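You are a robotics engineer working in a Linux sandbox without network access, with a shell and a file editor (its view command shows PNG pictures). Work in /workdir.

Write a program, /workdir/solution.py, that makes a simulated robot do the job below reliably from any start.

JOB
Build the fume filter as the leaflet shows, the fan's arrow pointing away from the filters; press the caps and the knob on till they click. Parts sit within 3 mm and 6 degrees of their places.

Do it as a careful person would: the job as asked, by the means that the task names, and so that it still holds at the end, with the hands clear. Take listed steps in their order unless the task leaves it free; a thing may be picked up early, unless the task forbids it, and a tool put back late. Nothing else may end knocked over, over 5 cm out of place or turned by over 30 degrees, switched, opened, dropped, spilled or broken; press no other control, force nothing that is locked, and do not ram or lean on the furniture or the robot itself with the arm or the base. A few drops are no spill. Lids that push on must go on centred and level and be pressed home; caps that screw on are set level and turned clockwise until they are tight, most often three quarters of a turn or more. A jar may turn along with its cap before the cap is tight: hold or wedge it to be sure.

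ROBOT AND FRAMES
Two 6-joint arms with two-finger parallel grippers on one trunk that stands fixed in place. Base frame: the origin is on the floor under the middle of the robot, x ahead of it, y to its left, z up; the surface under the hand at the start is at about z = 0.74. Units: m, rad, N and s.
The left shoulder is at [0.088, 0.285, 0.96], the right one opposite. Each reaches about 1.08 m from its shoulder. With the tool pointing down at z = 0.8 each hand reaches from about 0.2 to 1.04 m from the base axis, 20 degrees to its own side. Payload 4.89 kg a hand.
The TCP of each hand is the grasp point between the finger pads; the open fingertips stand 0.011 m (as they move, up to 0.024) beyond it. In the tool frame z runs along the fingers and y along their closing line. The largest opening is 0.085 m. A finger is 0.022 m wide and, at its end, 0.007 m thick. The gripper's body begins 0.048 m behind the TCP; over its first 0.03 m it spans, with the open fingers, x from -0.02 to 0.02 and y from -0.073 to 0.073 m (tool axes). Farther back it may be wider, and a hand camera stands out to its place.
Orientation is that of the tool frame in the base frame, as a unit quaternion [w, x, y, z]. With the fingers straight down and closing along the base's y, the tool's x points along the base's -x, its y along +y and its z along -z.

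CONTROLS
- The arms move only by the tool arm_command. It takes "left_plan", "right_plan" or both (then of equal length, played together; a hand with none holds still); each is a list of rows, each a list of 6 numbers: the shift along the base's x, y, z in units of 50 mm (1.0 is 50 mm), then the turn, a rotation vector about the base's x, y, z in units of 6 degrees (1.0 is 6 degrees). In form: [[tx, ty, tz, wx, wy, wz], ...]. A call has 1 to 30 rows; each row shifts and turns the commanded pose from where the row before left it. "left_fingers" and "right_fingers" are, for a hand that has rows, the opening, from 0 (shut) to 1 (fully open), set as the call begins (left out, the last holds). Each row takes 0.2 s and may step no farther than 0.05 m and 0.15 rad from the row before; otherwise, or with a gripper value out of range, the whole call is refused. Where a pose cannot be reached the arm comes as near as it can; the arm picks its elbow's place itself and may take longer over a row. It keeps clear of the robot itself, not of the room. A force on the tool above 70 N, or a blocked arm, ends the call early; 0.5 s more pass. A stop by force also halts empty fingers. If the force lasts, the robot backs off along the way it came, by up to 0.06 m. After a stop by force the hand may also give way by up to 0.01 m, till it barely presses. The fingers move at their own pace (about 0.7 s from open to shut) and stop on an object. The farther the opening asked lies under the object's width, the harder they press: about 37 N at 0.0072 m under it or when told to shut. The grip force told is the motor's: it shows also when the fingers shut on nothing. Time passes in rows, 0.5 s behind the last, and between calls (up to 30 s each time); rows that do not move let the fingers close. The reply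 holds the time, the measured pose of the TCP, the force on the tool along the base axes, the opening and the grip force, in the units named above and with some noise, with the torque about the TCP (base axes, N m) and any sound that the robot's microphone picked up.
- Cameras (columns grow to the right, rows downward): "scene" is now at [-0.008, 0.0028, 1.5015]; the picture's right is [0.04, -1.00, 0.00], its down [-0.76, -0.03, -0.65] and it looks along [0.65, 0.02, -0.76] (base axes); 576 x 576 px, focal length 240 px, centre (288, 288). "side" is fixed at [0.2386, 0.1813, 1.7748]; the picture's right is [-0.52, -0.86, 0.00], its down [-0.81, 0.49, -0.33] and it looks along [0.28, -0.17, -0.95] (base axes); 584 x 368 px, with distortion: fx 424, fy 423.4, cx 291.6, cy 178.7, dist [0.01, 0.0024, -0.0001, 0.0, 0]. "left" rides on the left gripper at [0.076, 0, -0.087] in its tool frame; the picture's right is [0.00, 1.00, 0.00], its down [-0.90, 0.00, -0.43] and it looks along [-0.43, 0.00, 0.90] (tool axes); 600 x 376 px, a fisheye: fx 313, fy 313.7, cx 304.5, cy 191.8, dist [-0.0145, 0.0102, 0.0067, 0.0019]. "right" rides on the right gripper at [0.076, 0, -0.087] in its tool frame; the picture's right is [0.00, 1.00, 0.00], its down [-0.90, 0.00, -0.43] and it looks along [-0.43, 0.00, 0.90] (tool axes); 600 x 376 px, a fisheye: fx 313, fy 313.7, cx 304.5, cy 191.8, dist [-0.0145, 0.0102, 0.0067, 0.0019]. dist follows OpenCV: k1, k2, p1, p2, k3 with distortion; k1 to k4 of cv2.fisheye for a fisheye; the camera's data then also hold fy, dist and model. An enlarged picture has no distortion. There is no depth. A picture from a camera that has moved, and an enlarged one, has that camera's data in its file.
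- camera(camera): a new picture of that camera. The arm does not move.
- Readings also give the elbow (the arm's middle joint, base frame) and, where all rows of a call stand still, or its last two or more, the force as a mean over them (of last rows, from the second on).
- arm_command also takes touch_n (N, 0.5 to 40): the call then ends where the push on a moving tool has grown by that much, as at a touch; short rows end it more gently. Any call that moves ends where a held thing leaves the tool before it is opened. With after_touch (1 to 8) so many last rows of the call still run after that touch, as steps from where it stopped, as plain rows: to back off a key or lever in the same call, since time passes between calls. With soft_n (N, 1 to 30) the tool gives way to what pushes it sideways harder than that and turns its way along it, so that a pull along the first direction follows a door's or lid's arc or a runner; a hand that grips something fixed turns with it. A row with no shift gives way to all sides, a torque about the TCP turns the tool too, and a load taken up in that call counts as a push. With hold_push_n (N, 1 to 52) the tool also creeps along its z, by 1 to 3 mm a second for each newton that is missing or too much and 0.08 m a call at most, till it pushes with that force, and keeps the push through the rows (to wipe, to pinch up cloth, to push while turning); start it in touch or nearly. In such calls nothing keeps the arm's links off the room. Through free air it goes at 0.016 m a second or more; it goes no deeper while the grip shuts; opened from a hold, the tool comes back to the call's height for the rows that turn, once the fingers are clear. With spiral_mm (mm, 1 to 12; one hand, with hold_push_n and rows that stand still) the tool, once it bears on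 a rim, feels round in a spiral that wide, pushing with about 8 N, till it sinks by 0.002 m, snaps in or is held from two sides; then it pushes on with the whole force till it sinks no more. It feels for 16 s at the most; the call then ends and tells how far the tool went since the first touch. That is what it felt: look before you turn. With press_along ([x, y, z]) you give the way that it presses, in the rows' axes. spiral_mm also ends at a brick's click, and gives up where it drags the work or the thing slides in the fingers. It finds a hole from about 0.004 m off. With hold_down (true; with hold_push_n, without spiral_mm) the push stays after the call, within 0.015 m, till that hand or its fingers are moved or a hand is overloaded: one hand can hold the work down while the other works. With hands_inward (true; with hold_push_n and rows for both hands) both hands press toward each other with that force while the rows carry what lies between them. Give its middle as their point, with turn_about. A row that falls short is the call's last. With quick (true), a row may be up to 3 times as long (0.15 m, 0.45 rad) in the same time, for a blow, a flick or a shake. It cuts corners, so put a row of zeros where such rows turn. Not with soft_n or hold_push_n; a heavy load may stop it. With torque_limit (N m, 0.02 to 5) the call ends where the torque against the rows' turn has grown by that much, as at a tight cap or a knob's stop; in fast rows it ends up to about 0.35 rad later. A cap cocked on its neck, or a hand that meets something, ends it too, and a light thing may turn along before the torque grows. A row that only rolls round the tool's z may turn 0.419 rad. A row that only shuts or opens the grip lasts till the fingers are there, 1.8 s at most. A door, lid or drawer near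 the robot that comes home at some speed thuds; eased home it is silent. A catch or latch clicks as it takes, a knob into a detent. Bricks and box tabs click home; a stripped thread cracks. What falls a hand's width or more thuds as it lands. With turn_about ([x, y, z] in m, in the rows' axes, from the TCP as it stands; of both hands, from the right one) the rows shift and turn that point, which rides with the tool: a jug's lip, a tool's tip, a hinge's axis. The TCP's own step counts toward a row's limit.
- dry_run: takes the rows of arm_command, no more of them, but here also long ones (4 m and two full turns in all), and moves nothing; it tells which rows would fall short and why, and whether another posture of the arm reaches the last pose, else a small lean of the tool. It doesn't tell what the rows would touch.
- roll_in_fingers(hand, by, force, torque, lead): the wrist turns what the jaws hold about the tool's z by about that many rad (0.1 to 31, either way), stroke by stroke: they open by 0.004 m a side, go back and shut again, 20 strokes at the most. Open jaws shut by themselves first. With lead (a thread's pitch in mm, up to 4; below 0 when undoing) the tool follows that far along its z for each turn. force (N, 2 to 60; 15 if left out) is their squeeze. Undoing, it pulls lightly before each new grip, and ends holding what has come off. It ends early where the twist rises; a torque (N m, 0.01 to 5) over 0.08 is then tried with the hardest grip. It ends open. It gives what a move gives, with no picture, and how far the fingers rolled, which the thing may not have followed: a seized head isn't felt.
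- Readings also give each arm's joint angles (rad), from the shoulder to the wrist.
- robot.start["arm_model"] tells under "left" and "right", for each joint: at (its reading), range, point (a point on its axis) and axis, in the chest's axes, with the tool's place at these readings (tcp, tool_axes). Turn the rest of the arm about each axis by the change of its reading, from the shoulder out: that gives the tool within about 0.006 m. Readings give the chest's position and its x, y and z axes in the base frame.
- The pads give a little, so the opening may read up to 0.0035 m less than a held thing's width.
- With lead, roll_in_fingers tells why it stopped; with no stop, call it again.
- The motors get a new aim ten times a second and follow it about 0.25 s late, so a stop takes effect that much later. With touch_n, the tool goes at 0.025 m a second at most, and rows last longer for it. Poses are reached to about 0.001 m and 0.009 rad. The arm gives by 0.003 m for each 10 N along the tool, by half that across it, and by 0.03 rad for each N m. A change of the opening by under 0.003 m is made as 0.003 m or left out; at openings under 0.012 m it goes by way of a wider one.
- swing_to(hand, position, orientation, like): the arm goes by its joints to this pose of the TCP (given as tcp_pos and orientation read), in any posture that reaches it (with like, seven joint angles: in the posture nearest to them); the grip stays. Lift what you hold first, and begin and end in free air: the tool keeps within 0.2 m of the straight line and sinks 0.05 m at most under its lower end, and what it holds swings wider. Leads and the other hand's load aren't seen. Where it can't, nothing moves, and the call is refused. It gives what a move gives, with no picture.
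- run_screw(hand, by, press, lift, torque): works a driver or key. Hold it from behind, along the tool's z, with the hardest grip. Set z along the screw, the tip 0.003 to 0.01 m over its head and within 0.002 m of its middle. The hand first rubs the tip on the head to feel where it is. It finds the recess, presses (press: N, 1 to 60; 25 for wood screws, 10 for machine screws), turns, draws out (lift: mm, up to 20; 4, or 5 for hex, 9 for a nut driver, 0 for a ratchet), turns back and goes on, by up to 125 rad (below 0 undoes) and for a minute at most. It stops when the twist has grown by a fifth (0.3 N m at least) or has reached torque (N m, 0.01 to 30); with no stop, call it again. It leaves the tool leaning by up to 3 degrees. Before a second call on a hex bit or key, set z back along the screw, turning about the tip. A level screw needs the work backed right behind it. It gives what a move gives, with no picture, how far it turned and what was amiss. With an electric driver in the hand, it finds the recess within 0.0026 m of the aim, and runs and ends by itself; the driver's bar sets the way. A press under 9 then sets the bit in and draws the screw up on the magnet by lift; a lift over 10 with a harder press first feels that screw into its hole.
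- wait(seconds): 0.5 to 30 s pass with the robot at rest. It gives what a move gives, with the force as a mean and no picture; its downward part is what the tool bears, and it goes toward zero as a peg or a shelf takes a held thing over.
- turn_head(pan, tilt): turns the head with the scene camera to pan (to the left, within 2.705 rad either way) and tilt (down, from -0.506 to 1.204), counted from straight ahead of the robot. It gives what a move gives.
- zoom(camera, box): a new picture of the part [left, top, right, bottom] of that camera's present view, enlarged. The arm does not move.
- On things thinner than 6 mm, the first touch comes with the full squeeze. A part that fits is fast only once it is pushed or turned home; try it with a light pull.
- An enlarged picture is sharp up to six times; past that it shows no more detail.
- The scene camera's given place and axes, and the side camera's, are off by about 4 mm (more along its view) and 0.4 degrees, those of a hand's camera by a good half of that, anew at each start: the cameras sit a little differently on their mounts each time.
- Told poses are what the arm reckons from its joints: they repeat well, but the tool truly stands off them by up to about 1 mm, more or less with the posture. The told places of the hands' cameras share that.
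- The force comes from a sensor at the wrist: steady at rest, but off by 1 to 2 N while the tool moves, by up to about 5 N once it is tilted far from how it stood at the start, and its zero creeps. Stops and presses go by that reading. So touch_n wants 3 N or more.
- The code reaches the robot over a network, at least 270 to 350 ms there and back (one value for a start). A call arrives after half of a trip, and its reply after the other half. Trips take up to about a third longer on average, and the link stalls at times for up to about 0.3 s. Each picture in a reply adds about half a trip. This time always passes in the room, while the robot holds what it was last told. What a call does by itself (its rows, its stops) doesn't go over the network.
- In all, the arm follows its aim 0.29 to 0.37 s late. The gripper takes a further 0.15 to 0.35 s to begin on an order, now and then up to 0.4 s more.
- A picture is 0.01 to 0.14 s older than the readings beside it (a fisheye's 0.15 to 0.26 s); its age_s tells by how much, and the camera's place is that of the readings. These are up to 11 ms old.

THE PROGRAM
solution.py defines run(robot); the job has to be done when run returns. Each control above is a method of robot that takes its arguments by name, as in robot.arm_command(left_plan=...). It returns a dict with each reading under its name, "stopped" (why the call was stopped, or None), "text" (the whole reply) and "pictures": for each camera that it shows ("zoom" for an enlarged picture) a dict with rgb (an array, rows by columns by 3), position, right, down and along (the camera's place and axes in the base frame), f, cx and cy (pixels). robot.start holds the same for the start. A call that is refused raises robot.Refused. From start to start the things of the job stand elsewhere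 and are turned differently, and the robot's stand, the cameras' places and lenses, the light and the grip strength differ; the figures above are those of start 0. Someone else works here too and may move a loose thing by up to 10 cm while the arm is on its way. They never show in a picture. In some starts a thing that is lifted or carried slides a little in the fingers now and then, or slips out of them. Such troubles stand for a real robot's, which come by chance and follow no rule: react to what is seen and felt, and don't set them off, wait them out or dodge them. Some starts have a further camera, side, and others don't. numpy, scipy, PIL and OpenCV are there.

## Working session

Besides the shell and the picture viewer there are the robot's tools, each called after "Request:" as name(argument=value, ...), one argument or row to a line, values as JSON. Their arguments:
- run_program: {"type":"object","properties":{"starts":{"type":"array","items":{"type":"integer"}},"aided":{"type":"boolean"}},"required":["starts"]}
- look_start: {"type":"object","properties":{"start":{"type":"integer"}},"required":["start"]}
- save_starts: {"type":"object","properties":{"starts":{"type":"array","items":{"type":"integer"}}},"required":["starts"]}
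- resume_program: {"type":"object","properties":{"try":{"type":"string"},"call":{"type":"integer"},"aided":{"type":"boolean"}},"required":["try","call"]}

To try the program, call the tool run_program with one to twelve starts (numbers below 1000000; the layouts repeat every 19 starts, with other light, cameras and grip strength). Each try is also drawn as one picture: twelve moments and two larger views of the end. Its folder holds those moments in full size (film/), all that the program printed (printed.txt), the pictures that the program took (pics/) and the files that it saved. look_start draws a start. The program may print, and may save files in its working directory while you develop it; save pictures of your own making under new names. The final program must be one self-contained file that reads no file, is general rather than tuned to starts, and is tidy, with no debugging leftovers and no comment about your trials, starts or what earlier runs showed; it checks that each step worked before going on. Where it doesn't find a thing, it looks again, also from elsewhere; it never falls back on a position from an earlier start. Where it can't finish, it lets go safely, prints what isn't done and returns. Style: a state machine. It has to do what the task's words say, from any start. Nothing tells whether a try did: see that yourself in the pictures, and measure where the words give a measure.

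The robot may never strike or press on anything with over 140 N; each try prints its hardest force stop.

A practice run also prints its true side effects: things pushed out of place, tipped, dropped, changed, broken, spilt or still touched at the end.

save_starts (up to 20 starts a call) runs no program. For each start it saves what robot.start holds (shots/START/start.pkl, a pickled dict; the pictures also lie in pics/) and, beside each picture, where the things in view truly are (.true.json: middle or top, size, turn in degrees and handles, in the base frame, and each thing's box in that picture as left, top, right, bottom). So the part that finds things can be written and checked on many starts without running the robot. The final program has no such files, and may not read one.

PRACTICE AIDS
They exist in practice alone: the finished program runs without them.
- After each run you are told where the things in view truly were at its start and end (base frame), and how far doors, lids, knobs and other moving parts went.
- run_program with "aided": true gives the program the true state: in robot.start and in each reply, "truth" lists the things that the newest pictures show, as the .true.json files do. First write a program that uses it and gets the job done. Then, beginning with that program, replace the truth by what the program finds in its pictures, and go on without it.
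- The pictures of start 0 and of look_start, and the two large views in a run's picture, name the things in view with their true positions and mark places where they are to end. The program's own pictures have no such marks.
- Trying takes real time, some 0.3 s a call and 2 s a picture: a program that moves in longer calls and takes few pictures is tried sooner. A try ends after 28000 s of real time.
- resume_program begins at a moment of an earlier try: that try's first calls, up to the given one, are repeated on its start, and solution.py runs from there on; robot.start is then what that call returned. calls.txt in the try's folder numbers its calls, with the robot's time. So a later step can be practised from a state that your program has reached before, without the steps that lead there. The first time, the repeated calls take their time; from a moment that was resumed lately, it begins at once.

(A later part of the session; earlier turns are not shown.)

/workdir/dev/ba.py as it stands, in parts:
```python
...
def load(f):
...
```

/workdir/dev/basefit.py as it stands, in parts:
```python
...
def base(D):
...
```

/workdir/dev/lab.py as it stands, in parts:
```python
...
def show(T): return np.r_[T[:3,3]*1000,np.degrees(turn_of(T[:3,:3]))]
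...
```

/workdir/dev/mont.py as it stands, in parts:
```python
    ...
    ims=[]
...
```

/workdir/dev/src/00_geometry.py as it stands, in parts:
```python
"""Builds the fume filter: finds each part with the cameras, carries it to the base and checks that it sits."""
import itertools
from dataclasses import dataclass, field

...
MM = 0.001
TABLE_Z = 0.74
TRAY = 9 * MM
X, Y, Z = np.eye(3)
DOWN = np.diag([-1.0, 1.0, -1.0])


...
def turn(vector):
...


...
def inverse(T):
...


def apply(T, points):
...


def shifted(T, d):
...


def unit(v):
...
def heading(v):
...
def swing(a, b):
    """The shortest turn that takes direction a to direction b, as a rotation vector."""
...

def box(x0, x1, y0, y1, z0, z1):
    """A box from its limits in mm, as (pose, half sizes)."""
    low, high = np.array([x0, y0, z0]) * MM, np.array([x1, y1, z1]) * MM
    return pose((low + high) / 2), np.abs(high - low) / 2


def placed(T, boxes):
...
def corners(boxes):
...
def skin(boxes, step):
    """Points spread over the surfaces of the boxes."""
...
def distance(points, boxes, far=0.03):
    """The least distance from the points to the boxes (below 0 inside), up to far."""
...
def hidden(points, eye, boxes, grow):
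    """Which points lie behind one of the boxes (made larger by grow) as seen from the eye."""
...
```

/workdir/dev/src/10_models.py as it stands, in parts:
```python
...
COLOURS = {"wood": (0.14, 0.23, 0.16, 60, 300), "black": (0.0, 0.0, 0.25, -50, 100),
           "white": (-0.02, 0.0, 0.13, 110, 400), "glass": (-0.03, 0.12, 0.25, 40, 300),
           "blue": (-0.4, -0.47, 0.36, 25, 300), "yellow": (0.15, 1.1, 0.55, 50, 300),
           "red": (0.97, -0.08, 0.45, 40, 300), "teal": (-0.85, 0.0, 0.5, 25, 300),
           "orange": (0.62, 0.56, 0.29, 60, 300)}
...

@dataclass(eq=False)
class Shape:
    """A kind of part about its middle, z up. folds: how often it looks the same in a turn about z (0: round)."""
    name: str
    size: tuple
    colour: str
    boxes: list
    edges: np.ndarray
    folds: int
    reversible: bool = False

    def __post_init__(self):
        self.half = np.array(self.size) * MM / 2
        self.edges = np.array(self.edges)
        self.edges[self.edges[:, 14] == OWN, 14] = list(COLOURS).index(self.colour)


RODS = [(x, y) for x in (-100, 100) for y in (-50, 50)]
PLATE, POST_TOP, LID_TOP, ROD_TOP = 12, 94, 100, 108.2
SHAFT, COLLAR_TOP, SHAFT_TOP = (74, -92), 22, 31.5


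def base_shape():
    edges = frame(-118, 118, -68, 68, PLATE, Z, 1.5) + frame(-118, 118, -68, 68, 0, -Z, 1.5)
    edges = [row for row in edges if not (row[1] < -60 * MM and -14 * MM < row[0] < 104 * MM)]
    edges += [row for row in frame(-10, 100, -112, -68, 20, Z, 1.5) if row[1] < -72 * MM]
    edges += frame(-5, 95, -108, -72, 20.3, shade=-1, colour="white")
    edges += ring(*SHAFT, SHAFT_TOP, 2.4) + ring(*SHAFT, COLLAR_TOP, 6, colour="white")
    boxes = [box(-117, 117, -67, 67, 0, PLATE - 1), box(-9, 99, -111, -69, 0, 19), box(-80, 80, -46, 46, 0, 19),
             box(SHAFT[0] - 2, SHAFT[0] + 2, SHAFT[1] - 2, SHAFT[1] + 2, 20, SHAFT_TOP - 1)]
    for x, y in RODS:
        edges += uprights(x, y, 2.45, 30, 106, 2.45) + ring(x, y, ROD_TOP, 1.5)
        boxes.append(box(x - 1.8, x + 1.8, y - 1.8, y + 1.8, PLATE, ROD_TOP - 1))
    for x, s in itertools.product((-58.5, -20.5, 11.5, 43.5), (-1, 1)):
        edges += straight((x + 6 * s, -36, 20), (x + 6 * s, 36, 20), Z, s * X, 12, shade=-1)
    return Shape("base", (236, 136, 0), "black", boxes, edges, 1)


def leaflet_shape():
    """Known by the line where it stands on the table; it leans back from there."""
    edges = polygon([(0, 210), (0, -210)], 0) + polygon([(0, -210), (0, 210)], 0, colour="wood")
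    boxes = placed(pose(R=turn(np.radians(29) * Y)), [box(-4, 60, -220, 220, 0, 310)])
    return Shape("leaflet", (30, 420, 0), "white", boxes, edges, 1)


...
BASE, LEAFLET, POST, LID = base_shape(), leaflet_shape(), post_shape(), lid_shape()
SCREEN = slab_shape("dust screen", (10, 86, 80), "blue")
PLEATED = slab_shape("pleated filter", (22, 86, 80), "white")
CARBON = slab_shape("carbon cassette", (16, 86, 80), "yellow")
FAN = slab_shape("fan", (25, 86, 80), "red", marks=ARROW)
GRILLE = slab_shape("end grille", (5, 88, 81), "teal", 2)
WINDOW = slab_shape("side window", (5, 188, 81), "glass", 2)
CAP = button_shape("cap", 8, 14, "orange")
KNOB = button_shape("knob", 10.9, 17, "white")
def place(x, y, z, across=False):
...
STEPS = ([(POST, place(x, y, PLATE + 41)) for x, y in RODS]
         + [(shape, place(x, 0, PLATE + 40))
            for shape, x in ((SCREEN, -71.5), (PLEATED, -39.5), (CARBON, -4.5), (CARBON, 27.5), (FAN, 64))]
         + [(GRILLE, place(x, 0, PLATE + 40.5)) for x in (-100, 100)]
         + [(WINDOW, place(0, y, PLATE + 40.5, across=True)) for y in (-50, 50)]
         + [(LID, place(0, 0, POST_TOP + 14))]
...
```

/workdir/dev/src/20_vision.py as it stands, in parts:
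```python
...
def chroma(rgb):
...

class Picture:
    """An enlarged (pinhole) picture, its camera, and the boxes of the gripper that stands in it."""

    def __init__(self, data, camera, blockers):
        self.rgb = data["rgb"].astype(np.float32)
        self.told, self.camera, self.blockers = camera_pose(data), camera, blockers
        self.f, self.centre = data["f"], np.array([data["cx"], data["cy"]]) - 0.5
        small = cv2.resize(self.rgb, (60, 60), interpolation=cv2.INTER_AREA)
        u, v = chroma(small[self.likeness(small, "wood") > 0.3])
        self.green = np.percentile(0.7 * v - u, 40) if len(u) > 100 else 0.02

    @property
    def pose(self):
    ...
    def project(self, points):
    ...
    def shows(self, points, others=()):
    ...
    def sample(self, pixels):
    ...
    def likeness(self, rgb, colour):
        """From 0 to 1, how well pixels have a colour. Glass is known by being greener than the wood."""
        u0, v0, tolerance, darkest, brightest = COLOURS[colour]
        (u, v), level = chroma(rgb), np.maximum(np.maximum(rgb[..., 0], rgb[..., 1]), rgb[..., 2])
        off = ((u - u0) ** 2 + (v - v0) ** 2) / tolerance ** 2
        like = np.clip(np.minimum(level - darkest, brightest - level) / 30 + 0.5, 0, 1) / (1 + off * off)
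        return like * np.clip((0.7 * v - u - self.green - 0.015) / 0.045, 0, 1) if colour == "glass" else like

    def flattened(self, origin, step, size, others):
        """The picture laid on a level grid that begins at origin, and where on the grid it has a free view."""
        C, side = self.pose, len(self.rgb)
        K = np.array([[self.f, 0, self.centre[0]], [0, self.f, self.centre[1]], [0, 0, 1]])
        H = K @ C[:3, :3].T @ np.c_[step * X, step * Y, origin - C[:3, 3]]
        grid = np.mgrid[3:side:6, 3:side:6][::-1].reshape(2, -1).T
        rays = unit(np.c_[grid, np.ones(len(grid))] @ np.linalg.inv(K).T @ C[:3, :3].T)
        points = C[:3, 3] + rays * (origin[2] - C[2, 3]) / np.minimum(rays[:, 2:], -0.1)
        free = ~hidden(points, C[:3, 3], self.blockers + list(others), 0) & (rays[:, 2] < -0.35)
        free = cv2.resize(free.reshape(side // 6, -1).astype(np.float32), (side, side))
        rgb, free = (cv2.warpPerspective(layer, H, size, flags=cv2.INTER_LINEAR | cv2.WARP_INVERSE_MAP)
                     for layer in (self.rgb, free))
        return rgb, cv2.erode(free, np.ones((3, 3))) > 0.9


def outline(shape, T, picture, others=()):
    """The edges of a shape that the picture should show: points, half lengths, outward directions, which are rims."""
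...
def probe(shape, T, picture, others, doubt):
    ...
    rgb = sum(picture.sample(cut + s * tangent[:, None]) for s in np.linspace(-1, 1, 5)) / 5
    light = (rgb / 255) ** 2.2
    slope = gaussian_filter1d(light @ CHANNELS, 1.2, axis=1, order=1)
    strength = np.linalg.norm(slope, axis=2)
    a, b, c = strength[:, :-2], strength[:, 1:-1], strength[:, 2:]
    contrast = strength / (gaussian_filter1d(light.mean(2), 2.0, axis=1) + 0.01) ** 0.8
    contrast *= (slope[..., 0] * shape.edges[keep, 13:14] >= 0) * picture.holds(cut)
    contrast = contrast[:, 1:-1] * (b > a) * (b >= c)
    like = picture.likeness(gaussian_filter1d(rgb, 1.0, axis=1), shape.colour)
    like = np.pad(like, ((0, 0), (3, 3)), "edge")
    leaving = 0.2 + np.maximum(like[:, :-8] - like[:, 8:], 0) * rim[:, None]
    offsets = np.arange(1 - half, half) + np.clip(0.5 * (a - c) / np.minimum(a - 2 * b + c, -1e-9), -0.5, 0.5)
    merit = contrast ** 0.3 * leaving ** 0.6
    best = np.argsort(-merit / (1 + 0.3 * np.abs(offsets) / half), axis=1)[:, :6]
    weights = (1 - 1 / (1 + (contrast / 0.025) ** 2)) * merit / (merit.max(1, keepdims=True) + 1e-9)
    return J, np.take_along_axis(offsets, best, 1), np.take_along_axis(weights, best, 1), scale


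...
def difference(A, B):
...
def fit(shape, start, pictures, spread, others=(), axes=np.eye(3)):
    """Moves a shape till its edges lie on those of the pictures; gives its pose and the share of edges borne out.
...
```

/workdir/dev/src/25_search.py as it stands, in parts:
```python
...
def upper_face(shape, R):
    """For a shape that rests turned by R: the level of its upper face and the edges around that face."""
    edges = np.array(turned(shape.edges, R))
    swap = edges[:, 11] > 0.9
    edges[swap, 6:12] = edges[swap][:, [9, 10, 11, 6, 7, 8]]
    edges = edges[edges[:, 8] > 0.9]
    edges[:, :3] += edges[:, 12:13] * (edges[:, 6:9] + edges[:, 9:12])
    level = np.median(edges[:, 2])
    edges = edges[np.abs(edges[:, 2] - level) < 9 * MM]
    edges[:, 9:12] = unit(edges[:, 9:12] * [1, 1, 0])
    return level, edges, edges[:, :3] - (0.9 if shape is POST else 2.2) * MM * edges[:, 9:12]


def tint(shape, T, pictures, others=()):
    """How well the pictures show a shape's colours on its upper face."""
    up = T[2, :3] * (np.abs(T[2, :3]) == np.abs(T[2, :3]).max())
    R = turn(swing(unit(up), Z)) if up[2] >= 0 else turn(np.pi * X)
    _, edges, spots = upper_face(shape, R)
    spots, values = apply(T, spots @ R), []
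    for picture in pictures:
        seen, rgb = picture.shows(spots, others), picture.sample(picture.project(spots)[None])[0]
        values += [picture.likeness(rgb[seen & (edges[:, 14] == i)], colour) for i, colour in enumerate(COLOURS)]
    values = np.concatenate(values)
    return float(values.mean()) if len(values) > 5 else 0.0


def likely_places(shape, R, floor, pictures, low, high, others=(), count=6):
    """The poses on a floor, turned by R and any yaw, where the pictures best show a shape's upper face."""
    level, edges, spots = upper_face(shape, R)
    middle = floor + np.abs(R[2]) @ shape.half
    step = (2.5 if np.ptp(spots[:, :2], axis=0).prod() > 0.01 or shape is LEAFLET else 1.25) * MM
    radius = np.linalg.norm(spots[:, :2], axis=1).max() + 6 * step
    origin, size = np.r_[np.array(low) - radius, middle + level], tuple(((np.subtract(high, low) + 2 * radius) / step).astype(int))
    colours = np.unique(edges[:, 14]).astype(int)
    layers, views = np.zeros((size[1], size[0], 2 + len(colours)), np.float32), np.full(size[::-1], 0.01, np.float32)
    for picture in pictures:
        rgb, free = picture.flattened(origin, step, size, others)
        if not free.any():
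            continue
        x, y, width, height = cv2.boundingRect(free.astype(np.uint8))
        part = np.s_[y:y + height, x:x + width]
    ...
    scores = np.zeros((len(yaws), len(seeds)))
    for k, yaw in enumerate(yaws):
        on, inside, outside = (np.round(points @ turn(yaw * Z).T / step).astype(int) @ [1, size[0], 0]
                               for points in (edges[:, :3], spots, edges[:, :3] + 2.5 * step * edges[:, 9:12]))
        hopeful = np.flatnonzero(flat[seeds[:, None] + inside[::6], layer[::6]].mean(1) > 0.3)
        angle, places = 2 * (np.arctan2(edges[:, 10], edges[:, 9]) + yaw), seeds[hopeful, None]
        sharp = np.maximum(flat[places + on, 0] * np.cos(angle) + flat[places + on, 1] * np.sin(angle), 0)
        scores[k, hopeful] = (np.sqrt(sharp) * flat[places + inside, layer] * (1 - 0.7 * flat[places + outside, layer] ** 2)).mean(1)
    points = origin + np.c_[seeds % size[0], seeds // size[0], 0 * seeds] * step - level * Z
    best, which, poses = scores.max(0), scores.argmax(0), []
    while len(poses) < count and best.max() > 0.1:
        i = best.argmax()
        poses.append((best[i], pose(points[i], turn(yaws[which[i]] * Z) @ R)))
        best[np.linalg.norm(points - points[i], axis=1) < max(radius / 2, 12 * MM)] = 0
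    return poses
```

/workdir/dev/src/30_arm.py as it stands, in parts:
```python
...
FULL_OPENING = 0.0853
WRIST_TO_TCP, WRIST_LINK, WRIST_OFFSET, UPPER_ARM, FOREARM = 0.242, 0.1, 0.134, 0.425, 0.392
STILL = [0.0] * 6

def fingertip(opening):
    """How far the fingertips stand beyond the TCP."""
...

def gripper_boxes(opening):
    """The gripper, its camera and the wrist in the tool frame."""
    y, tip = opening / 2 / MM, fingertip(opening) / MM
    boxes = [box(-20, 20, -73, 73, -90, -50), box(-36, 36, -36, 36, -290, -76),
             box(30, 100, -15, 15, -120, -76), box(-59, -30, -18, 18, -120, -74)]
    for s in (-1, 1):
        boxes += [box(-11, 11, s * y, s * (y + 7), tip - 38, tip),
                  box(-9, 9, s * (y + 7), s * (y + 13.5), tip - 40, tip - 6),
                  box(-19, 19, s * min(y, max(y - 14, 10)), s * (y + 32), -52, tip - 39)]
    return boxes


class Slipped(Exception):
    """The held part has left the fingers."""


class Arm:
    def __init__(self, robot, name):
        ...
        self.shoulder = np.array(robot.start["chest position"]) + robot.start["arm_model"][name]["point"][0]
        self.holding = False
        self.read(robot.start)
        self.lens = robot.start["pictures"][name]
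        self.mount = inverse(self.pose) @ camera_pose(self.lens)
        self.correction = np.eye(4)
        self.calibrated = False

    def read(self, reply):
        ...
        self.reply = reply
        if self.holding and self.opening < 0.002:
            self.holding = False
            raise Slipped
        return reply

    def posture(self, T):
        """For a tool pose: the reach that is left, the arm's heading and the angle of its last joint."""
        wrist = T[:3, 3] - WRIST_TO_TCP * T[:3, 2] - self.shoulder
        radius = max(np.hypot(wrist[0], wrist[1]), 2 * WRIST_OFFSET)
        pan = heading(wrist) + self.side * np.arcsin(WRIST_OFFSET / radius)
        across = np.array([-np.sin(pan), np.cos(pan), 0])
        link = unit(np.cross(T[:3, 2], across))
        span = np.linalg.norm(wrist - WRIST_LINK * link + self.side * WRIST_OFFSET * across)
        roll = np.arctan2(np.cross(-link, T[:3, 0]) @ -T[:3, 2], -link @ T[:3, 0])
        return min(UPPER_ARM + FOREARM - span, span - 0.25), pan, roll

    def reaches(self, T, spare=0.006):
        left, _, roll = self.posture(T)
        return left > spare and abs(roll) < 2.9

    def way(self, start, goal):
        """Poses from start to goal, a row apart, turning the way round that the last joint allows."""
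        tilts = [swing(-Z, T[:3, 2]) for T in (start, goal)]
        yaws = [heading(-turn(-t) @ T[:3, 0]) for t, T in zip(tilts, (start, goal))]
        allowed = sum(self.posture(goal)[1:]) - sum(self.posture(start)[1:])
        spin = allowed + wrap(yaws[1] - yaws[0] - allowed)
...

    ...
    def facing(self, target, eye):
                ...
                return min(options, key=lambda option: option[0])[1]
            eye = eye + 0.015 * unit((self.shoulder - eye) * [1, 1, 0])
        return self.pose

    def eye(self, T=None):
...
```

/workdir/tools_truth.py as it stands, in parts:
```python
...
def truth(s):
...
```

```bash
cd /workdir && python3 - <<'E'
import re
def sub(f,a,b):
    s=open(f).read(); assert s.count(a)==1,(f,a,s.count(a)); open(f,'w').write(s.replace(a,b))
f='dev/src/00_geometry.py'
sub(f,'import itertools\n','import functools\nimport itertools\n')
sub(f,'DOWN = np.diag([-1.0, 1.0, -1.0])\n','AXES = (Z, -Z, X, -X, Y, -Y)\nDOWN = np.diag([-1.0, 1.0, -1.0])\n')
sub(f,'''def box(x0''','''def upended(up):
    """A turn that points one of the six axes upward."""
    return turn(swing(up, Z) if up[2] > -0.9 else np.pi * X)


def upper_axis(T):
    return max(AXES, key=lambda axis: T[2, :3] @ axis)


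def level(v):
    return unit(v * [1, 1, 0])


def box(x0''')
f='dev/src/20_vision.py'
sub(f,'''    like = picture.likeness(gaussian_filter1d(rgb, 1.0, axis=1), shape.colour)
    like = np.pad(like, ((0, 0), (3, 3)), "edge")
''','''    like = np.pad(picture.matches(gaussian_filter1d(rgb, 1.0, axis=1), shape.edges[keep, 14]), ((0, 0), (3, 3)), "edge")
''')
sub(f,'''    def flattened(self''','''    def matches(self, rgb, colours):
        """The likeness of each row of pixels to its own colour, given by number."""
        like = np.zeros(rgb.shape[:-1])
        for i in np.unique(colours):
            like[colours == i] = self.likeness(rgb[colours == i], list(COLOURS)[int(i)])
        return like

    def flattened(self''')
sub(f,'''        u, v = chroma(small[self.likeness(small, "wood") > 0.3])
        self.green = np.percentile(0.7 * v - u, 40) if len(u) > 100 else 0.02
''','''        wood = small[self.likeness(small, "wood") > 0.3]
        self.green = np.percentile(greenness(wood), 40) if len(wood) > 100 else 0.02
''')
sub(f,'''class Picture:''','''def greenness(rgb):
    u, v = chroma(rgb)
    return 0.7 * v - u


class Picture:''')
sub(f,'np.clip((0.7 * v - u - self.green','np.clip((greenness(rgb) - self.green')
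f='dev/src/25_search.py'
s=open(f).read()
a=s.index('def tint('); b=s.index('def likely_places')
s=s[:a]+'''def tint(shape, T, pictures, others=()):
    """How well the pictures show a shape's colours on its upper face or, for glass, a green tinge within its outline."""
    R = upended(upper_axis(T))
    _, edges, spots = upper_face(shape, R)
    spots, values = apply(T, spots @ R), []
    for picture in pictures:
        if shape is WINDOW:
            points, along, out, rim, _ = outline(shape, T, picture, others)
            if rim.any():
                inside, outside = (greenness(sum(picture.sample(picture.project(points + side * d * MM * out + s * along)[None])[0]
                                                 for d in (1.5, 3) for s in (-1, 0, 1)) / 6) for side in (-1, 1))
                values += list(1.5 * np.clip((inside - outside) / 0.04, -1, 1)[rim])
        else:
            rgb = picture.sample(picture.project(spots)[None])[0]
            values += list(picture.matches(rgb, edges[:, 14])[picture.shows(spots, others)])
    return max(float(np.mean(values)), 0.0) if len(values) > 5 else 0.0


'''+s[b:]
s=s.replace('level, edges, spots = upper_face(shape, R)','top, edges, spots = upper_face(shape, R)').replace('middle + level]','middle + top]').replace('* step - level * Z','* step - top * Z')
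s=s.replace('''    level = np.median(edges[:, 2])
    edges = edges[np.abs(edges[:, 2] - level) < 9 * MM]
    edges[:, 9:12] = unit(edges[:, 9:12] * [1, 1, 0])
    return level,''','''    top = np.median(edges[:, 2])
    edges = edges[np.abs(edges[:, 2] - top) < 9 * MM]
    edges[:, 9:12] = level(edges[:, 9:12])
    return top,''').replace('the level of its upper face','the height of its upper face')
s=s.rstrip('\n')+'''


@dataclass(eq=False)
class Part:
    """A loose part, and points on the rails, pins or other clutter around it."""
    shape: Shape
    pose: np.ndarray
    clutter: np.ndarray

    @property
    def boxes(self):
        return placed(self.pose, self.shape.boxes)


def bottom(shape, T):
    return T[2, 3] - np.abs(T[2, :3]) @ shape.half


def rested(shape, T):
    """The pose made exactly level on the table or a tray, where it is nearly so."""
    lean = swing(T[:3, :3] @ upper_axis(T), Z)
    flat = pose(T[:3, 3], turn(lean) @ T[:3, :3])
    sink = min((floor - bottom(shape, flat) for floor in (TABLE_Z, TABLE_Z + TRAY)), key=abs)
    return shifted(flat, sink * Z) if np.linalg.norm(lean) < np.radians(3) and abs(sink) < 3.5 * MM else T


def clutter_around(centre, floor, pictures, others, count=80):
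    """Points, a little above the floor, where no picture shows bare wood."""
    origin = np.r_[centre[:2] - count * MM, floor]
    seen, bare = np.zeros((2, count, count), bool)
    for picture in pictures:
        rgb, free = picture.flattened(origin, 2 * MM, (count, count), others)
        seen |= free
        bare |= free & (picture.likeness(rgb, "wood") > 0.3)
    rows, columns = np.nonzero(seen & ~bare)
    return origin + np.c_[2 * columns, 2 * rows, np.full(len(rows), 14)] * MM


def find(shape, count, pictures, low, high, others):
    """Up to count parts of one shape that the pictures show between two corners, the clearest first."""
    ups = [Z] if shape in (LID, CAP, KNOB) else [Z, X, Y] if shape.reversible else AXES
    spread = (3, 3, 4, 5, 5, 4) if shape.folds else (2, 2, 3, 1, 1, 0.1)
    sightings, kept = [], []
    for up, floor in itertools.product(ups, (TABLE_Z + TRAY, TABLE_Z)):
        for score, T in likely_places(shape, upended(up), floor, pictures, low, high, others, 14 if shape is WINDOW else count + 3):
            if score > 0.2:
                T, support = fit(shape, T, pictures, spread, others)
                colour = tint(shape, T, pictures, others)
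                sightings.append((support * (colour if shape is WINDOW else np.sqrt(score * colour)), T))
        kept = []
        for merit, T in sorted(sightings, key=lambda sighting: -sighting[0]):
            if merit > 0.33 and all(distance(T[None, :3, 3], placed(K, shape.boxes)) > 0.008 for _, K in kept):
                kept.append((merit, T))
        if floor == TABLE_Z and sum(merit > 0.47 for merit, _ in kept) >= count:
            break
    poses = [rested(shape, T) for _, T in kept[:count]]
    return [Part(shape, T, clutter_around(T[:3, 3], bottom(shape, T), pictures, list(others) + placed(T, shape.boxes)))
            for T in poses]


'''
open(f,'w').write(s)
f='dev/src/30_arm.py'
sub(f,'''        self.holding = False
        self.read(robot.start)''','''        self.middle = 0.07 * self.side * -1
        self.load = []
        self.read(robot.start)''')
sub(f,'''        self.correction = np.eye(4)
        self.calibrated = False
''','''        self.correction = np.eye(4)
''')
sub(f,'''        if self.holding and self.opening < 0.002:
            self.holding = False
''','''        if self.load and self.opening < 0.002:
            self.load = []
''')
s=open(f).read()
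a=s.index('    def posture('); b=s.index('    def way(')
s=s[:a]+'''    def posture(self, T):
        """For a tool pose: the reach that is left, the arm's heading, its last joint's angle and points along its wrist."""
        wrist = T[:3, 3] - WRIST_TO_TCP * T[:3, 2]
        out = wrist - self.shoulder
        pan = heading(out) + self.side * np.arcsin(WRIST_OFFSET / max(np.hypot(out[0], out[1]), 2 * WRIST_OFFSET))
        across = np.array([-np.sin(pan), np.cos(pan), 0])
        link = unit(np.cross(T[:3, 2], across))
        span = np.linalg.norm(out - WRIST_LINK * link + self.side * WRIST_OFFSET * across)
        roll = np.arctan2(link @ -T[:3, 1], -link @ T[:3, 0])
        housing = wrist - WRIST_LINK * link + self.side * np.linspace(-0.04, 0.2, 7)[:, None] * across
        return min(UPPER_ARM + FOREARM - span, span - 0.3), pan, roll, housing

    def reaches(self, T, spare=0.006):
        """Whether the arm can take a pose with its wrist over the table, beyond whose end a wall may stand."""
        left, _, roll, housing = self.posture(T)
        return left > spare and abs(roll) < 2.9 and self.side * (housing[-1, 1] - self.middle) < HALF_TABLE

'''+s[b:]
s=s.replace('sum(self.posture(goal)[1:]) - sum(self.posture(start)[1:])','sum(self.posture(goal)[1:3]) - sum(self.posture(start)[1:3])')
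s=s.replace('STILL = [0.0] * 6','HALF_TABLE = 0.64\nSTILL = [0.0] * 6').replace('0.07 * self.side * -1','0.0')
s=s.replace('eye = eye + 0.015 * unit((self.shoulder - eye) * [1, 1, 0])','eye = eye + 0.015 * level(np.r_[self.shoulder[0], self.middle + 0.2 * self.side, 0] - eye)')
open(f,'w').write(s)
E
cat > dev/src/40_plan.py <<'E'
# ---------------------------------------------------------------- choosing hand and grasp

CARRY_Z = TABLE_Z + 0.135
WINDOW_DROP = 14.5 * MM
TILTS = np.radians([0, 10, -10, 20, -20, 28, -28, 36, -36, 45, -45])


@dataclass(eq=False)
class Grasp:
    """The tool's pose in a part's frame, the width between the pads, and the opening for letting go on the base."""
    tool: np.ndarray
    width: float
    cost: float

    @property
    def opening(self):
        return min(self.width + 11 * MM, FULL_OPENING)

    @property
    def release(self):
        return max(self.width + 3.5 * MM, 13 * MM)


@dataclass
class Move:
    """One carry: the part goes from its pose to the goal, which is its place or a spot for taking it anew."""
    cost: float
    part: Part
    arm: Arm
    grasp: Grasp
    start: np.ndarray
    goal: np.ndarray
    final: bool


@functools.cache
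def gripper_skin(opening):
    boxes = gripper_boxes(opening)
    return skin(boxes[:4], 3 * MM), skin(boxes[4:], 8 * MM)


@functools.cache
def grasps(shape):
    """Grasps over each face of a shape, leaning about the line along which the fingers close."""
    middle, half = (3 * MM * Z, np.array([38, 7, 11]) * MM) if shape is LID else (np.zeros(3), shape.half)
    depth = (13 if shape is WINDOW else 22) * MM
    slides = (14,) if shape is WINDOW else (0, -18, 18) if shape.size[1] in (86, 88) else (0,)
    found = []
    for closing, up in itertools.product(AXES, [Z] if shape in (LID, CAP, KNOB) else AXES):
        width, top = 2 * abs(closing @ half), abs(up @ half)
        if closing @ up or width > 0.082 or shape is LID and closing[0]:
            continue
        side, inset = np.cross(up, closing), min(depth / 2, top)
        for tilt, slide in itertools.product(TILTS, slides):
            R = turn(tilt * closing) @ np.c_[side, closing, -up]
            reach = (min(depth, 2 * top - min(top, 2.5 * MM)) - inset - 11 * MM * abs(np.sin(tilt))) / np.cos(tilt)
            tool = pose(middle + (top - inset) * up + slide * MM * side + (reach - fingertip(width)) * R[:, 2], R)
            if abs(slide) * MM < abs(side @ half) and distance(apply(tool, gripper_skin(width)[1]), shape.boxes) > 2 * MM:
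                found.append(Grasp(tool, width, 0.5 * (slide != slides[0]) + (width > 0.05)))
    return found


def alike(shape, T):
    """All poses in which a shape looks as it does at T."""
    folds = shape.folds or 24
    return [T @ pose(R=turn(2 * np.pi * k / folds * Z) @ turn(flip * np.pi * X))
            for k in range(folds) for flip in range(1 + shape.reversible)]


def lowest(T, boxes):
    return corners(placed(T, boxes))[:, 2].min()


class Relief:
    """How high things stand around a place, on a millimetre grid that is turned like the place."""
    SIZE = 900

    def __init__(self, T, boxes):
        self.boxes = boxes
        self.to_grid = inverse(pose(T[:3, 3] * [1, 1, 0], turn(heading(T[:3, 0]) * Z)))
        heights = np.full((self.SIZE, self.SIZE), TABLE_Z, np.float32)
        for points in sorted((apply(self.to_grid, corners([b])) for b in boxes), key=lambda points: points[:, 2].max()):
            hull = cv2.convexHull(((points[:, :2] / MM + self.SIZE / 2) * 16).astype(np.int32))
            cv2.fillConvexPoly(heights, hull, points[:, 2].max(), shift=4)
        self.heights = {margin: cv2.dilate(heights, np.ones((2 * margin + 1,) * 2)) for margin in (0, 3, 10, 45)}

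    def gap(self, points, margin):
        """How far the points stay above everything within margin (mm) of them."""
        cells = np.clip(apply(self.to_grid, points)[:, :2] / MM + self.SIZE / 2 + 0.5, 0, self.SIZE - 1).astype(int)
        return (points[:, 2] - self.heights[margin][cells[:, 1], cells[:, 0]]).min()


def hold_costs(shape, poses, arms, relief, clutter, on_base):
    """For each arm and grasp, how awkward it is to hold a shape in the best of these poses, and which that is."""
    costs = np.full((len(poses), len(arms), len(grasps(shape))), np.inf)
    for (i, T), (k, grasp) in itertools.product(enumerate(poses), enumerate(grasps(shape))):
        tool = T @ grasp.tool
        if tool[2, 2] > -0.66 or abs(tool[2, 1]) > 0.4:
            continue
        opening = grasp.release if on_base else grasp.opening
        fingers, body = (apply(tool, points) for points in gripper_skin(opening))
        if relief.gap(fingers, 0) < 0.3 * MM or relief.gap(body, 3) < 3 * MM:
            continue
        cost = (np.arccos(min(-tool[2, 2], 1)) / 0.5) ** 2 + 0.7 * (relief.gap(fingers, 3) < 0) + 0.7 * (relief.gap(body, 10) < 8 * MM)
        x, y, z = apply(inverse(tool), clutter).T
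        touched = (np.abs(x) < 13 * MM) & (np.abs(y) > grasp.width / 2 - 3 * MM) & (np.abs(y) < opening / 2 + 15 * MM) & (z < fingertip(grasp.width))
        cost += 0.5 * min(touched.sum(), 12) + 0.3 * (abs(x[z < 0.03]) < 18 * MM).sum() / 100
        high = shifted(tool, (CARRY_Z + 0.01 - bottom(shape, T)) * Z)
        cost += 1.5 * hidden(T[None, :3, 3] + 0.015 * Z, arms[0].eye(shifted(tool, 0.03 * Z))[:3, 3], relief.boxes, 0)[0]
        for j, arm in enumerate(arms):
            if arm.reaches(tool) and arm.reaches(high):
                spare, _, roll, housing = arm.posture(tool)
                if relief.gap(housing, 45) > 0.06:
                    costs[i, j, k] = cost + 0.08 * roll ** 2 + np.exp(-min(spare, arm.posture(high)[0]) / 0.015)
    return costs.min(0), costs.argmin(0)


def resting_poses(shape, spot):
    """The ways in which a shape can be set down safely at a spot on the table."""
    ups = [Z] if shape in (LID, CAP, KNOB, POST) else [up for up in AXES if shape.half[up == 0].min() > 4.5 * MM]
    return [pose(spot + abs(up @ shape.half) * Z, turn(yaw * Z) @ upended(up))
            for up in ups for yaw in np.radians(np.arange(0, 360, 30))]


def plan(part, goal, arms, others, spot, barred):
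    """The first carry of the easiest way to bring a part to its goal, by way of the spot if there is one."""
    shape, nothing = part.shape, np.zeros((0, 3))
    own = np.array([grasp.cost for grasp in grasps(shape)])
    starts, goals = alike(shape, part.pose), alike(shape, shifted(goal, WINDOW_DROP * (shape is WINDOW) * Z))
    first, which = hold_costs(shape, starts, arms, Relief(part.pose, others), part.clutter, False)
    for (j, k), i in np.ndenumerate(which):
        first[j, k] += own[k] + 3 * sum(np.linalg.norm(difference(starts[i] @ grasps(shape)[k].tool, tool) * [30, 30, 30, 2, 2, 2]) < 1
                                        for tool in barred)
    last, ending = hold_costs(shape, goals, arms, Relief(goal, others), nothing, True)
    rests = resting_poses(shape, spot) if spot is not None else []
    onward = [last]
    if rests:
        relief = Relief(pose(spot), others)
        holds = np.array([hold_costs(shape, [T], arms, relief, nothing, False)[0] for T in rests])
        best = last
        for _ in range(3):
            onward = [last] + list(holds + 3 + (holds + own + best).min((1, 2))[:, None, None])
            best = np.min(onward, axis=0)
    totals = first + np.array(onward)
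    n, j, k = np.unravel_index(totals.argmin(), totals.shape)
    destination = rests[n - 1] if n else alike(shape, goal)[ending[j, k]]
    return Move(totals[n, j, k], part, arms[j], grasps(shape)[k], starts[which[j, k]], destination, n == 0)


E
python3 - <<'E'
def sub(f,a,b):
    s=open(f).read(); assert s.count(a)==1,(f,a,s.count(a)); open(f,'w').write(s.replace(a,b))
f='/workdir/dev/src/30_arm.py'
s=open(f).read(); a=s.index('def gripper_boxes'); b=s.index('class Slipped')
s=s[:a]+'''def gripper_boxes(opening):
    """In the tool frame: the two pads and fingers, then the knuckles, the body, the camera and the wrist."""
    y, tip = opening / 2 / MM, fingertip(opening) / MM
    return ([box(-11, 11, s * y, s * (y + 7), tip - 38, tip) for s in (-1, 1)]
            + [box(-9, 9, s * (y + 7), s * (y + 13.2), tip - 40, tip - 6) for s in (-1, 1)]
            + [box(-19, 19, s * min(y, max(y - 14, 10)), s * (y + 32), -52, tip - 39) for s in (-1, 1)]
            + [box(-20, 20, -73, 73, -90, -50), box(-36, 36, -36, 36, -290, -76),
               box(30, 100, -15, 15, -120, -76), box(-59, -30, -18, 18, -120, -74)])


'''+s[b:]
open(f,'w').write(s)
sub('/workdir/dev/src/10_models.py','''    boxes = placed(pose(R=turn(np.radians(29) * Y)), [box(-4, 60, -220, 220, 0, 310)])
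''','''    boxes = [box(z * 0.55 - 20, 320 - z * 0.55, -220, 220, z - 30, z) for z in range(30, 271, 30)]
''')
E
cat > dev/plan_test.py <<'E'
from lab import *
import time
sys.path.insert(0,'/workdir'); os.chdir('/workdir')
from tools_truth import truth
from survey_test import NAMES
NAMES={k:next(s for s in (POST,SCREEN,PLEATED,CARBON,FAN,GRILLE,WINDOW,LID,CAP) if s.name==v.name) for k,v in NAMES.items()}
class R: pass
for s in map(int,sys.argv[1:]):
    t0=time.time()
    r=R(); r.start=pickle.load(open(f'shots/{s}/start.pkl','rb')); arms=[Arm(r,'left'),Arm(r,'right')]
    loose=[]
    for t in truth(s):
        Rz=turn(np.radians(t['yaw'])*Z)
        if t['name']=='filter base': B=pose(np.r_[t['centre'][:2],TABLE_Z]+Rz@[0,.022,0],Rz)
        elif t['name'] in NAMES: loose.append(Part(NAMES[t['name']],pose(t['centre'],Rz@(turn(np.pi/2*Y) if t['tilt']>80 else np.eye(3))),np.zeros((0,3))))
    for a in arms: a.middle=B[1,3]
    L=pose(B[:3,3]+[.15,0,0]); built=[]; out=[]
    cap=next((p for p in loose if p.shape is CAP),None)
    cp=cap.pose if cap else pose(B[:3,3]+[-.1,.3,.016])
    for shape,at in STEPS:
        cands=[p for p in loose if p.shape is shape] or [Part(shape,cp.copy(),np.zeros((0,3)))]
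        txt=''
        for hop in range(5):
            fixed=placed(B,BASE.boxes)+placed(L,LEAFLET.boxes)+[b for sh,a in built for b in placed(B@a,sh.boxes)]
            oth=lambda p: fixed+[b for q in loose if q is not p for b in q.boxes]
            m=min((plan(p,B@at,arms,oth(p),None,[]) for p in cands),key=lambda m:m.cost)
            if m.cost>4.5: m=min((plan(p,B@at,arms,oth(p),B[:3,3]+[-.19,0,0],[]) for p in cands[:1]+[m.part]),key=lambda m:m.cost)
            tl=lambda T:int(round(np.degrees(np.arccos(min(1,-(T@m.grasp.tool)[2,2])))))
            txt+=f'{m.arm.name[0]}{tl(m.start) or ""}'+('' if m.cost<4 else f'({m.cost:.0f})')+('' if m.final else '>')
            if m.final or not np.isfinite(m.cost): break
            m.part.pose=m.goal; cands=[m.part]
        out.append(shape.name.split()[-1][:3]+':'+txt); built.append((shape,at))
        if m.part in loose: loose.remove(m.part)
    print(s,round(time.time()-t0),' '.join(out),flush=True)
E
dev/py dev/plan_test.py 0 18
```

```text
0 76 pos:r pos:r pos:r pos:r scr:l fil:l45(17)>l45(7) cas:l cas:l fan:l gri:l gri:l win:r win:r lid:l cap:l cap:l cap:l cap:l kno:l10
18 36 pos:l20 pos:l20 pos:r pos:r10 scr:l fil:l cas:l cas:l fan:l gri:l gri:l win:r win:l90(inf) lid:r10 cap:l cap:l cap:l cap:l10 kno:l10
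```

```bash
cd /workdir && cat > /tmp/t.py <<'E'
from lab import *
os.chdir('/workdir')
class R: pass
r=R(); r.start=pickle.load(open(f'shots/18/start.pkl','rb')); arms=[Arm(r,'left'),Arm(r,'right')]
print(arms[1].shoulder)
Rz=turn(np.radians(-88)*Z); B=pose(np.r_[.791,.098,TABLE_Z]+Rz@[0,.022,0],Rz)
a=arms[1]; a.middle=B[1,3]
built=STEPS[:12]
fixed=placed(B,BASE.boxes)+[b for sh,at in built for b in placed(B@at,sh.boxes)]
goal=shifted(B@STEPS[12][1],WINDOW_DROP*Z); rel=Relief(goal,fixed); print(show(goal),len(grasps(WINDOW)))
seen=set()
for T in alike(WINDOW,goal):
  for g in grasps(WINDOW):
    tool=T@g.tool
    if tool[2,2]>-.66 or abs(tool[2,1])>.4: continue
    key=tuple(tool[:3,2].round(2))+(round(tool[1,0]),)
    if key in seen or tool[1,2]<0: continue
    seen.add(key)
    f,b=(apply(tool,p) for p in gripper_skin(g.release))
    high=shifted(tool,(CARRY_Z+.01-bottom(WINDOW,T))*Z)
    print(tool[:3,2],tool[:3,0],np.array([rel.gap(f,0),rel.gap(b,3),a.posture(tool)[0],a.posture(high)[0]])*1000,a.posture(tool)[2].round(2))
E
dev/py /tmp/t.py
```

```text
[ 0.06 -0.42  0.96]
[862.96 100.51 807.     0.     0.     2.  ] 132
[ 0.  0. -1.] [-0.03  1.    0.  ] [  2.44  41.44 -49.32 -76.24] -1.98
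[-0.01  0.17 -0.98] [-0.03  0.98  0.17] [  2.44  40.78 -25.17 -51.68] -1.94
[-0.01  0.34 -0.94] [-0.03  0.94  0.34] [  2.45  36.36  -2.31 -27.4 ] -1.91
[-0.02  0.47 -0.88] [-0.03  0.88  0.47] [ 2.45 33.13 14.52 -8.63] -1.89
[-0.02  0.59 -0.81] [-0.03  0.81  0.59] [ 2.45 29.3  29.59  9.14] -1.88
[-0.02  0.71 -0.71] [-0.02  0.71  0.71] [ 2.46 22.89 43.9  27.4 ] -1.87
[ 0.  0. -1.] [ 0.03 -1.    0.  ] [  2.44  41.44 -34.97 -62.33] 1.18
[-0.01  0.17 -0.98] [ 0.03 -0.98 -0.17] [  2.44  40.78 -11.86 -38.85] 1.23
[-0.01  0.34 -0.94] [ 0.03 -0.94 -0.34] [  2.45  38.96   9.97 -15.63] 1.26
[-0.02  0.47 -0.88] [ 0.03 -0.88 -0.47] [ 2.45 33.13 26.03  2.34] 1.28
[-0.02  0.59 -0.81] [ 0.03 -0.81 -0.59] [ 2.45 29.3  40.4  19.36] 1.3
[-0.02  0.71 -0.71] [ 0.02 -0.71 -0.71] [ 2.46 24.38 54.06 36.91] 1.31
```

```bash
cd /workdir && python3 - <<'E'
f='dev/plan_test.py'; s=open(f).read()
s=s.replace("for shape,at in STEPS:","order=list(dict.fromkeys(sh for sh,_ in STEPS))\n    for shape,at in sorted(STEPS,key=lambda st:(order.index(st[0]),-(B@st[1])[0,3] if st[0] is not CARBON else 0)):")
open(f,'w').write(s)
E
(OMP_NUM_THREADS=1 dev/py dev/plan_test.py 1 2 3 4 5 6 7 8 9 > /tmp/p1.txt 2>&1 &) ; OMP_NUM_THREADS=1 dev/py dev/plan_test.py 10 11 12 13 14 15 16 17 18; sleep 15; cat /tmp/p1.txt
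```

```text
10 37 pos:r pos:l10 pos:r pos:r scr:l fil:l cas:l cas:l fan:l gri:l gri:l win:r win:r lid:r cap:l cap:l cap:l cap:l kno:l10
11 35 pos:r pos:r pos:r pos:r scr:l fil:l cas:l cas:l fan:l gri:l gri:l win:r win:r lid:l cap:l10 cap:r10 cap:r10 cap:r10 kno:l10
12 34 pos:r pos:l pos:r pos:r scr:l fil:r10 cas:l cas:l fan:l gri:l gri:l win:r win:r lid:r cap:l10 cap:l10 cap:l10 cap:l10 kno:l10
13 35 pos:r pos:r pos:r pos:r scr:l fil:l cas:l cas:l fan:l gri:l gri:r win:r win:r lid:l cap:l cap:r cap:l cap:l kno:r10
14 35 pos:r pos:r pos:r pos:r scr:r fil:l10 cas:l cas:l fan:l gri:r gri:l win:r win:r lid:r cap:r20 cap:l cap:l10 cap:l kno:l
15 35 pos:l pos:r pos:l pos:r scr:l fil:l cas:l cas:l fan:l10 gri:l gri:l win:r win:r lid:r cap:l cap:l cap:l cap:l kno:l10
16 35 pos:r pos:l pos:r pos:r scr:l fil:l cas:l cas:l fan:l gri:l gri:l win:r win:r lid:r cap:l cap:l cap:l cap:l kno:r10
17 82 pos:l10 pos:r pos:r pos:r scr:l fil:l(21)>r45(16)>r45(7) cas:l cas:l fan:l gri:l gri:l win:r10 win:r lid:r cap:l cap:l cap:l cap:l kno:l10
18 37 pos:r10 pos:l20 pos:r pos:r20 scr:l fil:l cas:l cas:l fan:l gri:l gri:l win:r36(5) win:r10 lid:r10 cap:l10 cap:l cap:l cap:l kno:l10
1 36 pos:l pos:r10 pos:r pos:r scr:l fil:l cas:l cas:l fan:l gri:l gri:l win:r10 win:r lid:r cap:l cap:l cap:l cap:l kno:l10
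2 34 pos:r pos:r10 pos:r pos:r scr:l fil:l cas:l cas:l fan:l10 gri:r gri:l win:r win:r lid:r cap:l10 cap:l cap:l cap:l kno:l10
3 33 pos:r10 pos:l20 pos:r pos:r10 scr:l fil:l cas:l cas:l10 fan:l10 gri:l10 gri:l win:r36(4) win:r lid:r10 cap:l20 cap:l cap:l cap:l kno:l10
4 34 pos:r pos:l pos:r pos:r scr:l fil:l cas:l cas:l fan:l gri:l gri:l win:r win:r lid:l cap:l cap:l cap:l cap:l kno:l10
5 33 pos:r10 pos:r10 pos:r pos:r scr:l10 fil:l cas:l cas:l fan:l gri:l10 gri:l win:r win:r lid:r cap:l10 cap:l cap:l cap:l kno:l10
6 50 pos:r20 pos:r pos:r pos:r scr:r10 fil:l20 cas:l20 cas:r20 fan:r10 gri:r10 gri:l36(7) win:r10 win:r lid:r cap:l20 cap:l>r cap:l cap:l20 kno:l10
7 52 pos:r10 pos:r20 pos:r pos:r10 scr:l fil:l180(inf) cas:l10 cas:l10 fan:l20 gri:r10 gri:l win:r20 win:r lid:r cap:l20 cap:l10 cap:l10 cap:l kno:l10
8 35 pos:l10 pos:r pos:r pos:r scr:l fil:l cas:l cas:l fan:l gri:l gri:l win:r win:r lid:r cap:l cap:l cap:l cap:l kno:l10
9 36 pos:r pos:r pos:r pos:r scr:l fil:l cas:l cas:l fan:l gri:l gri:r win:r win:r lid:r cap:r cap:r cap:r cap:r kno:r10
```

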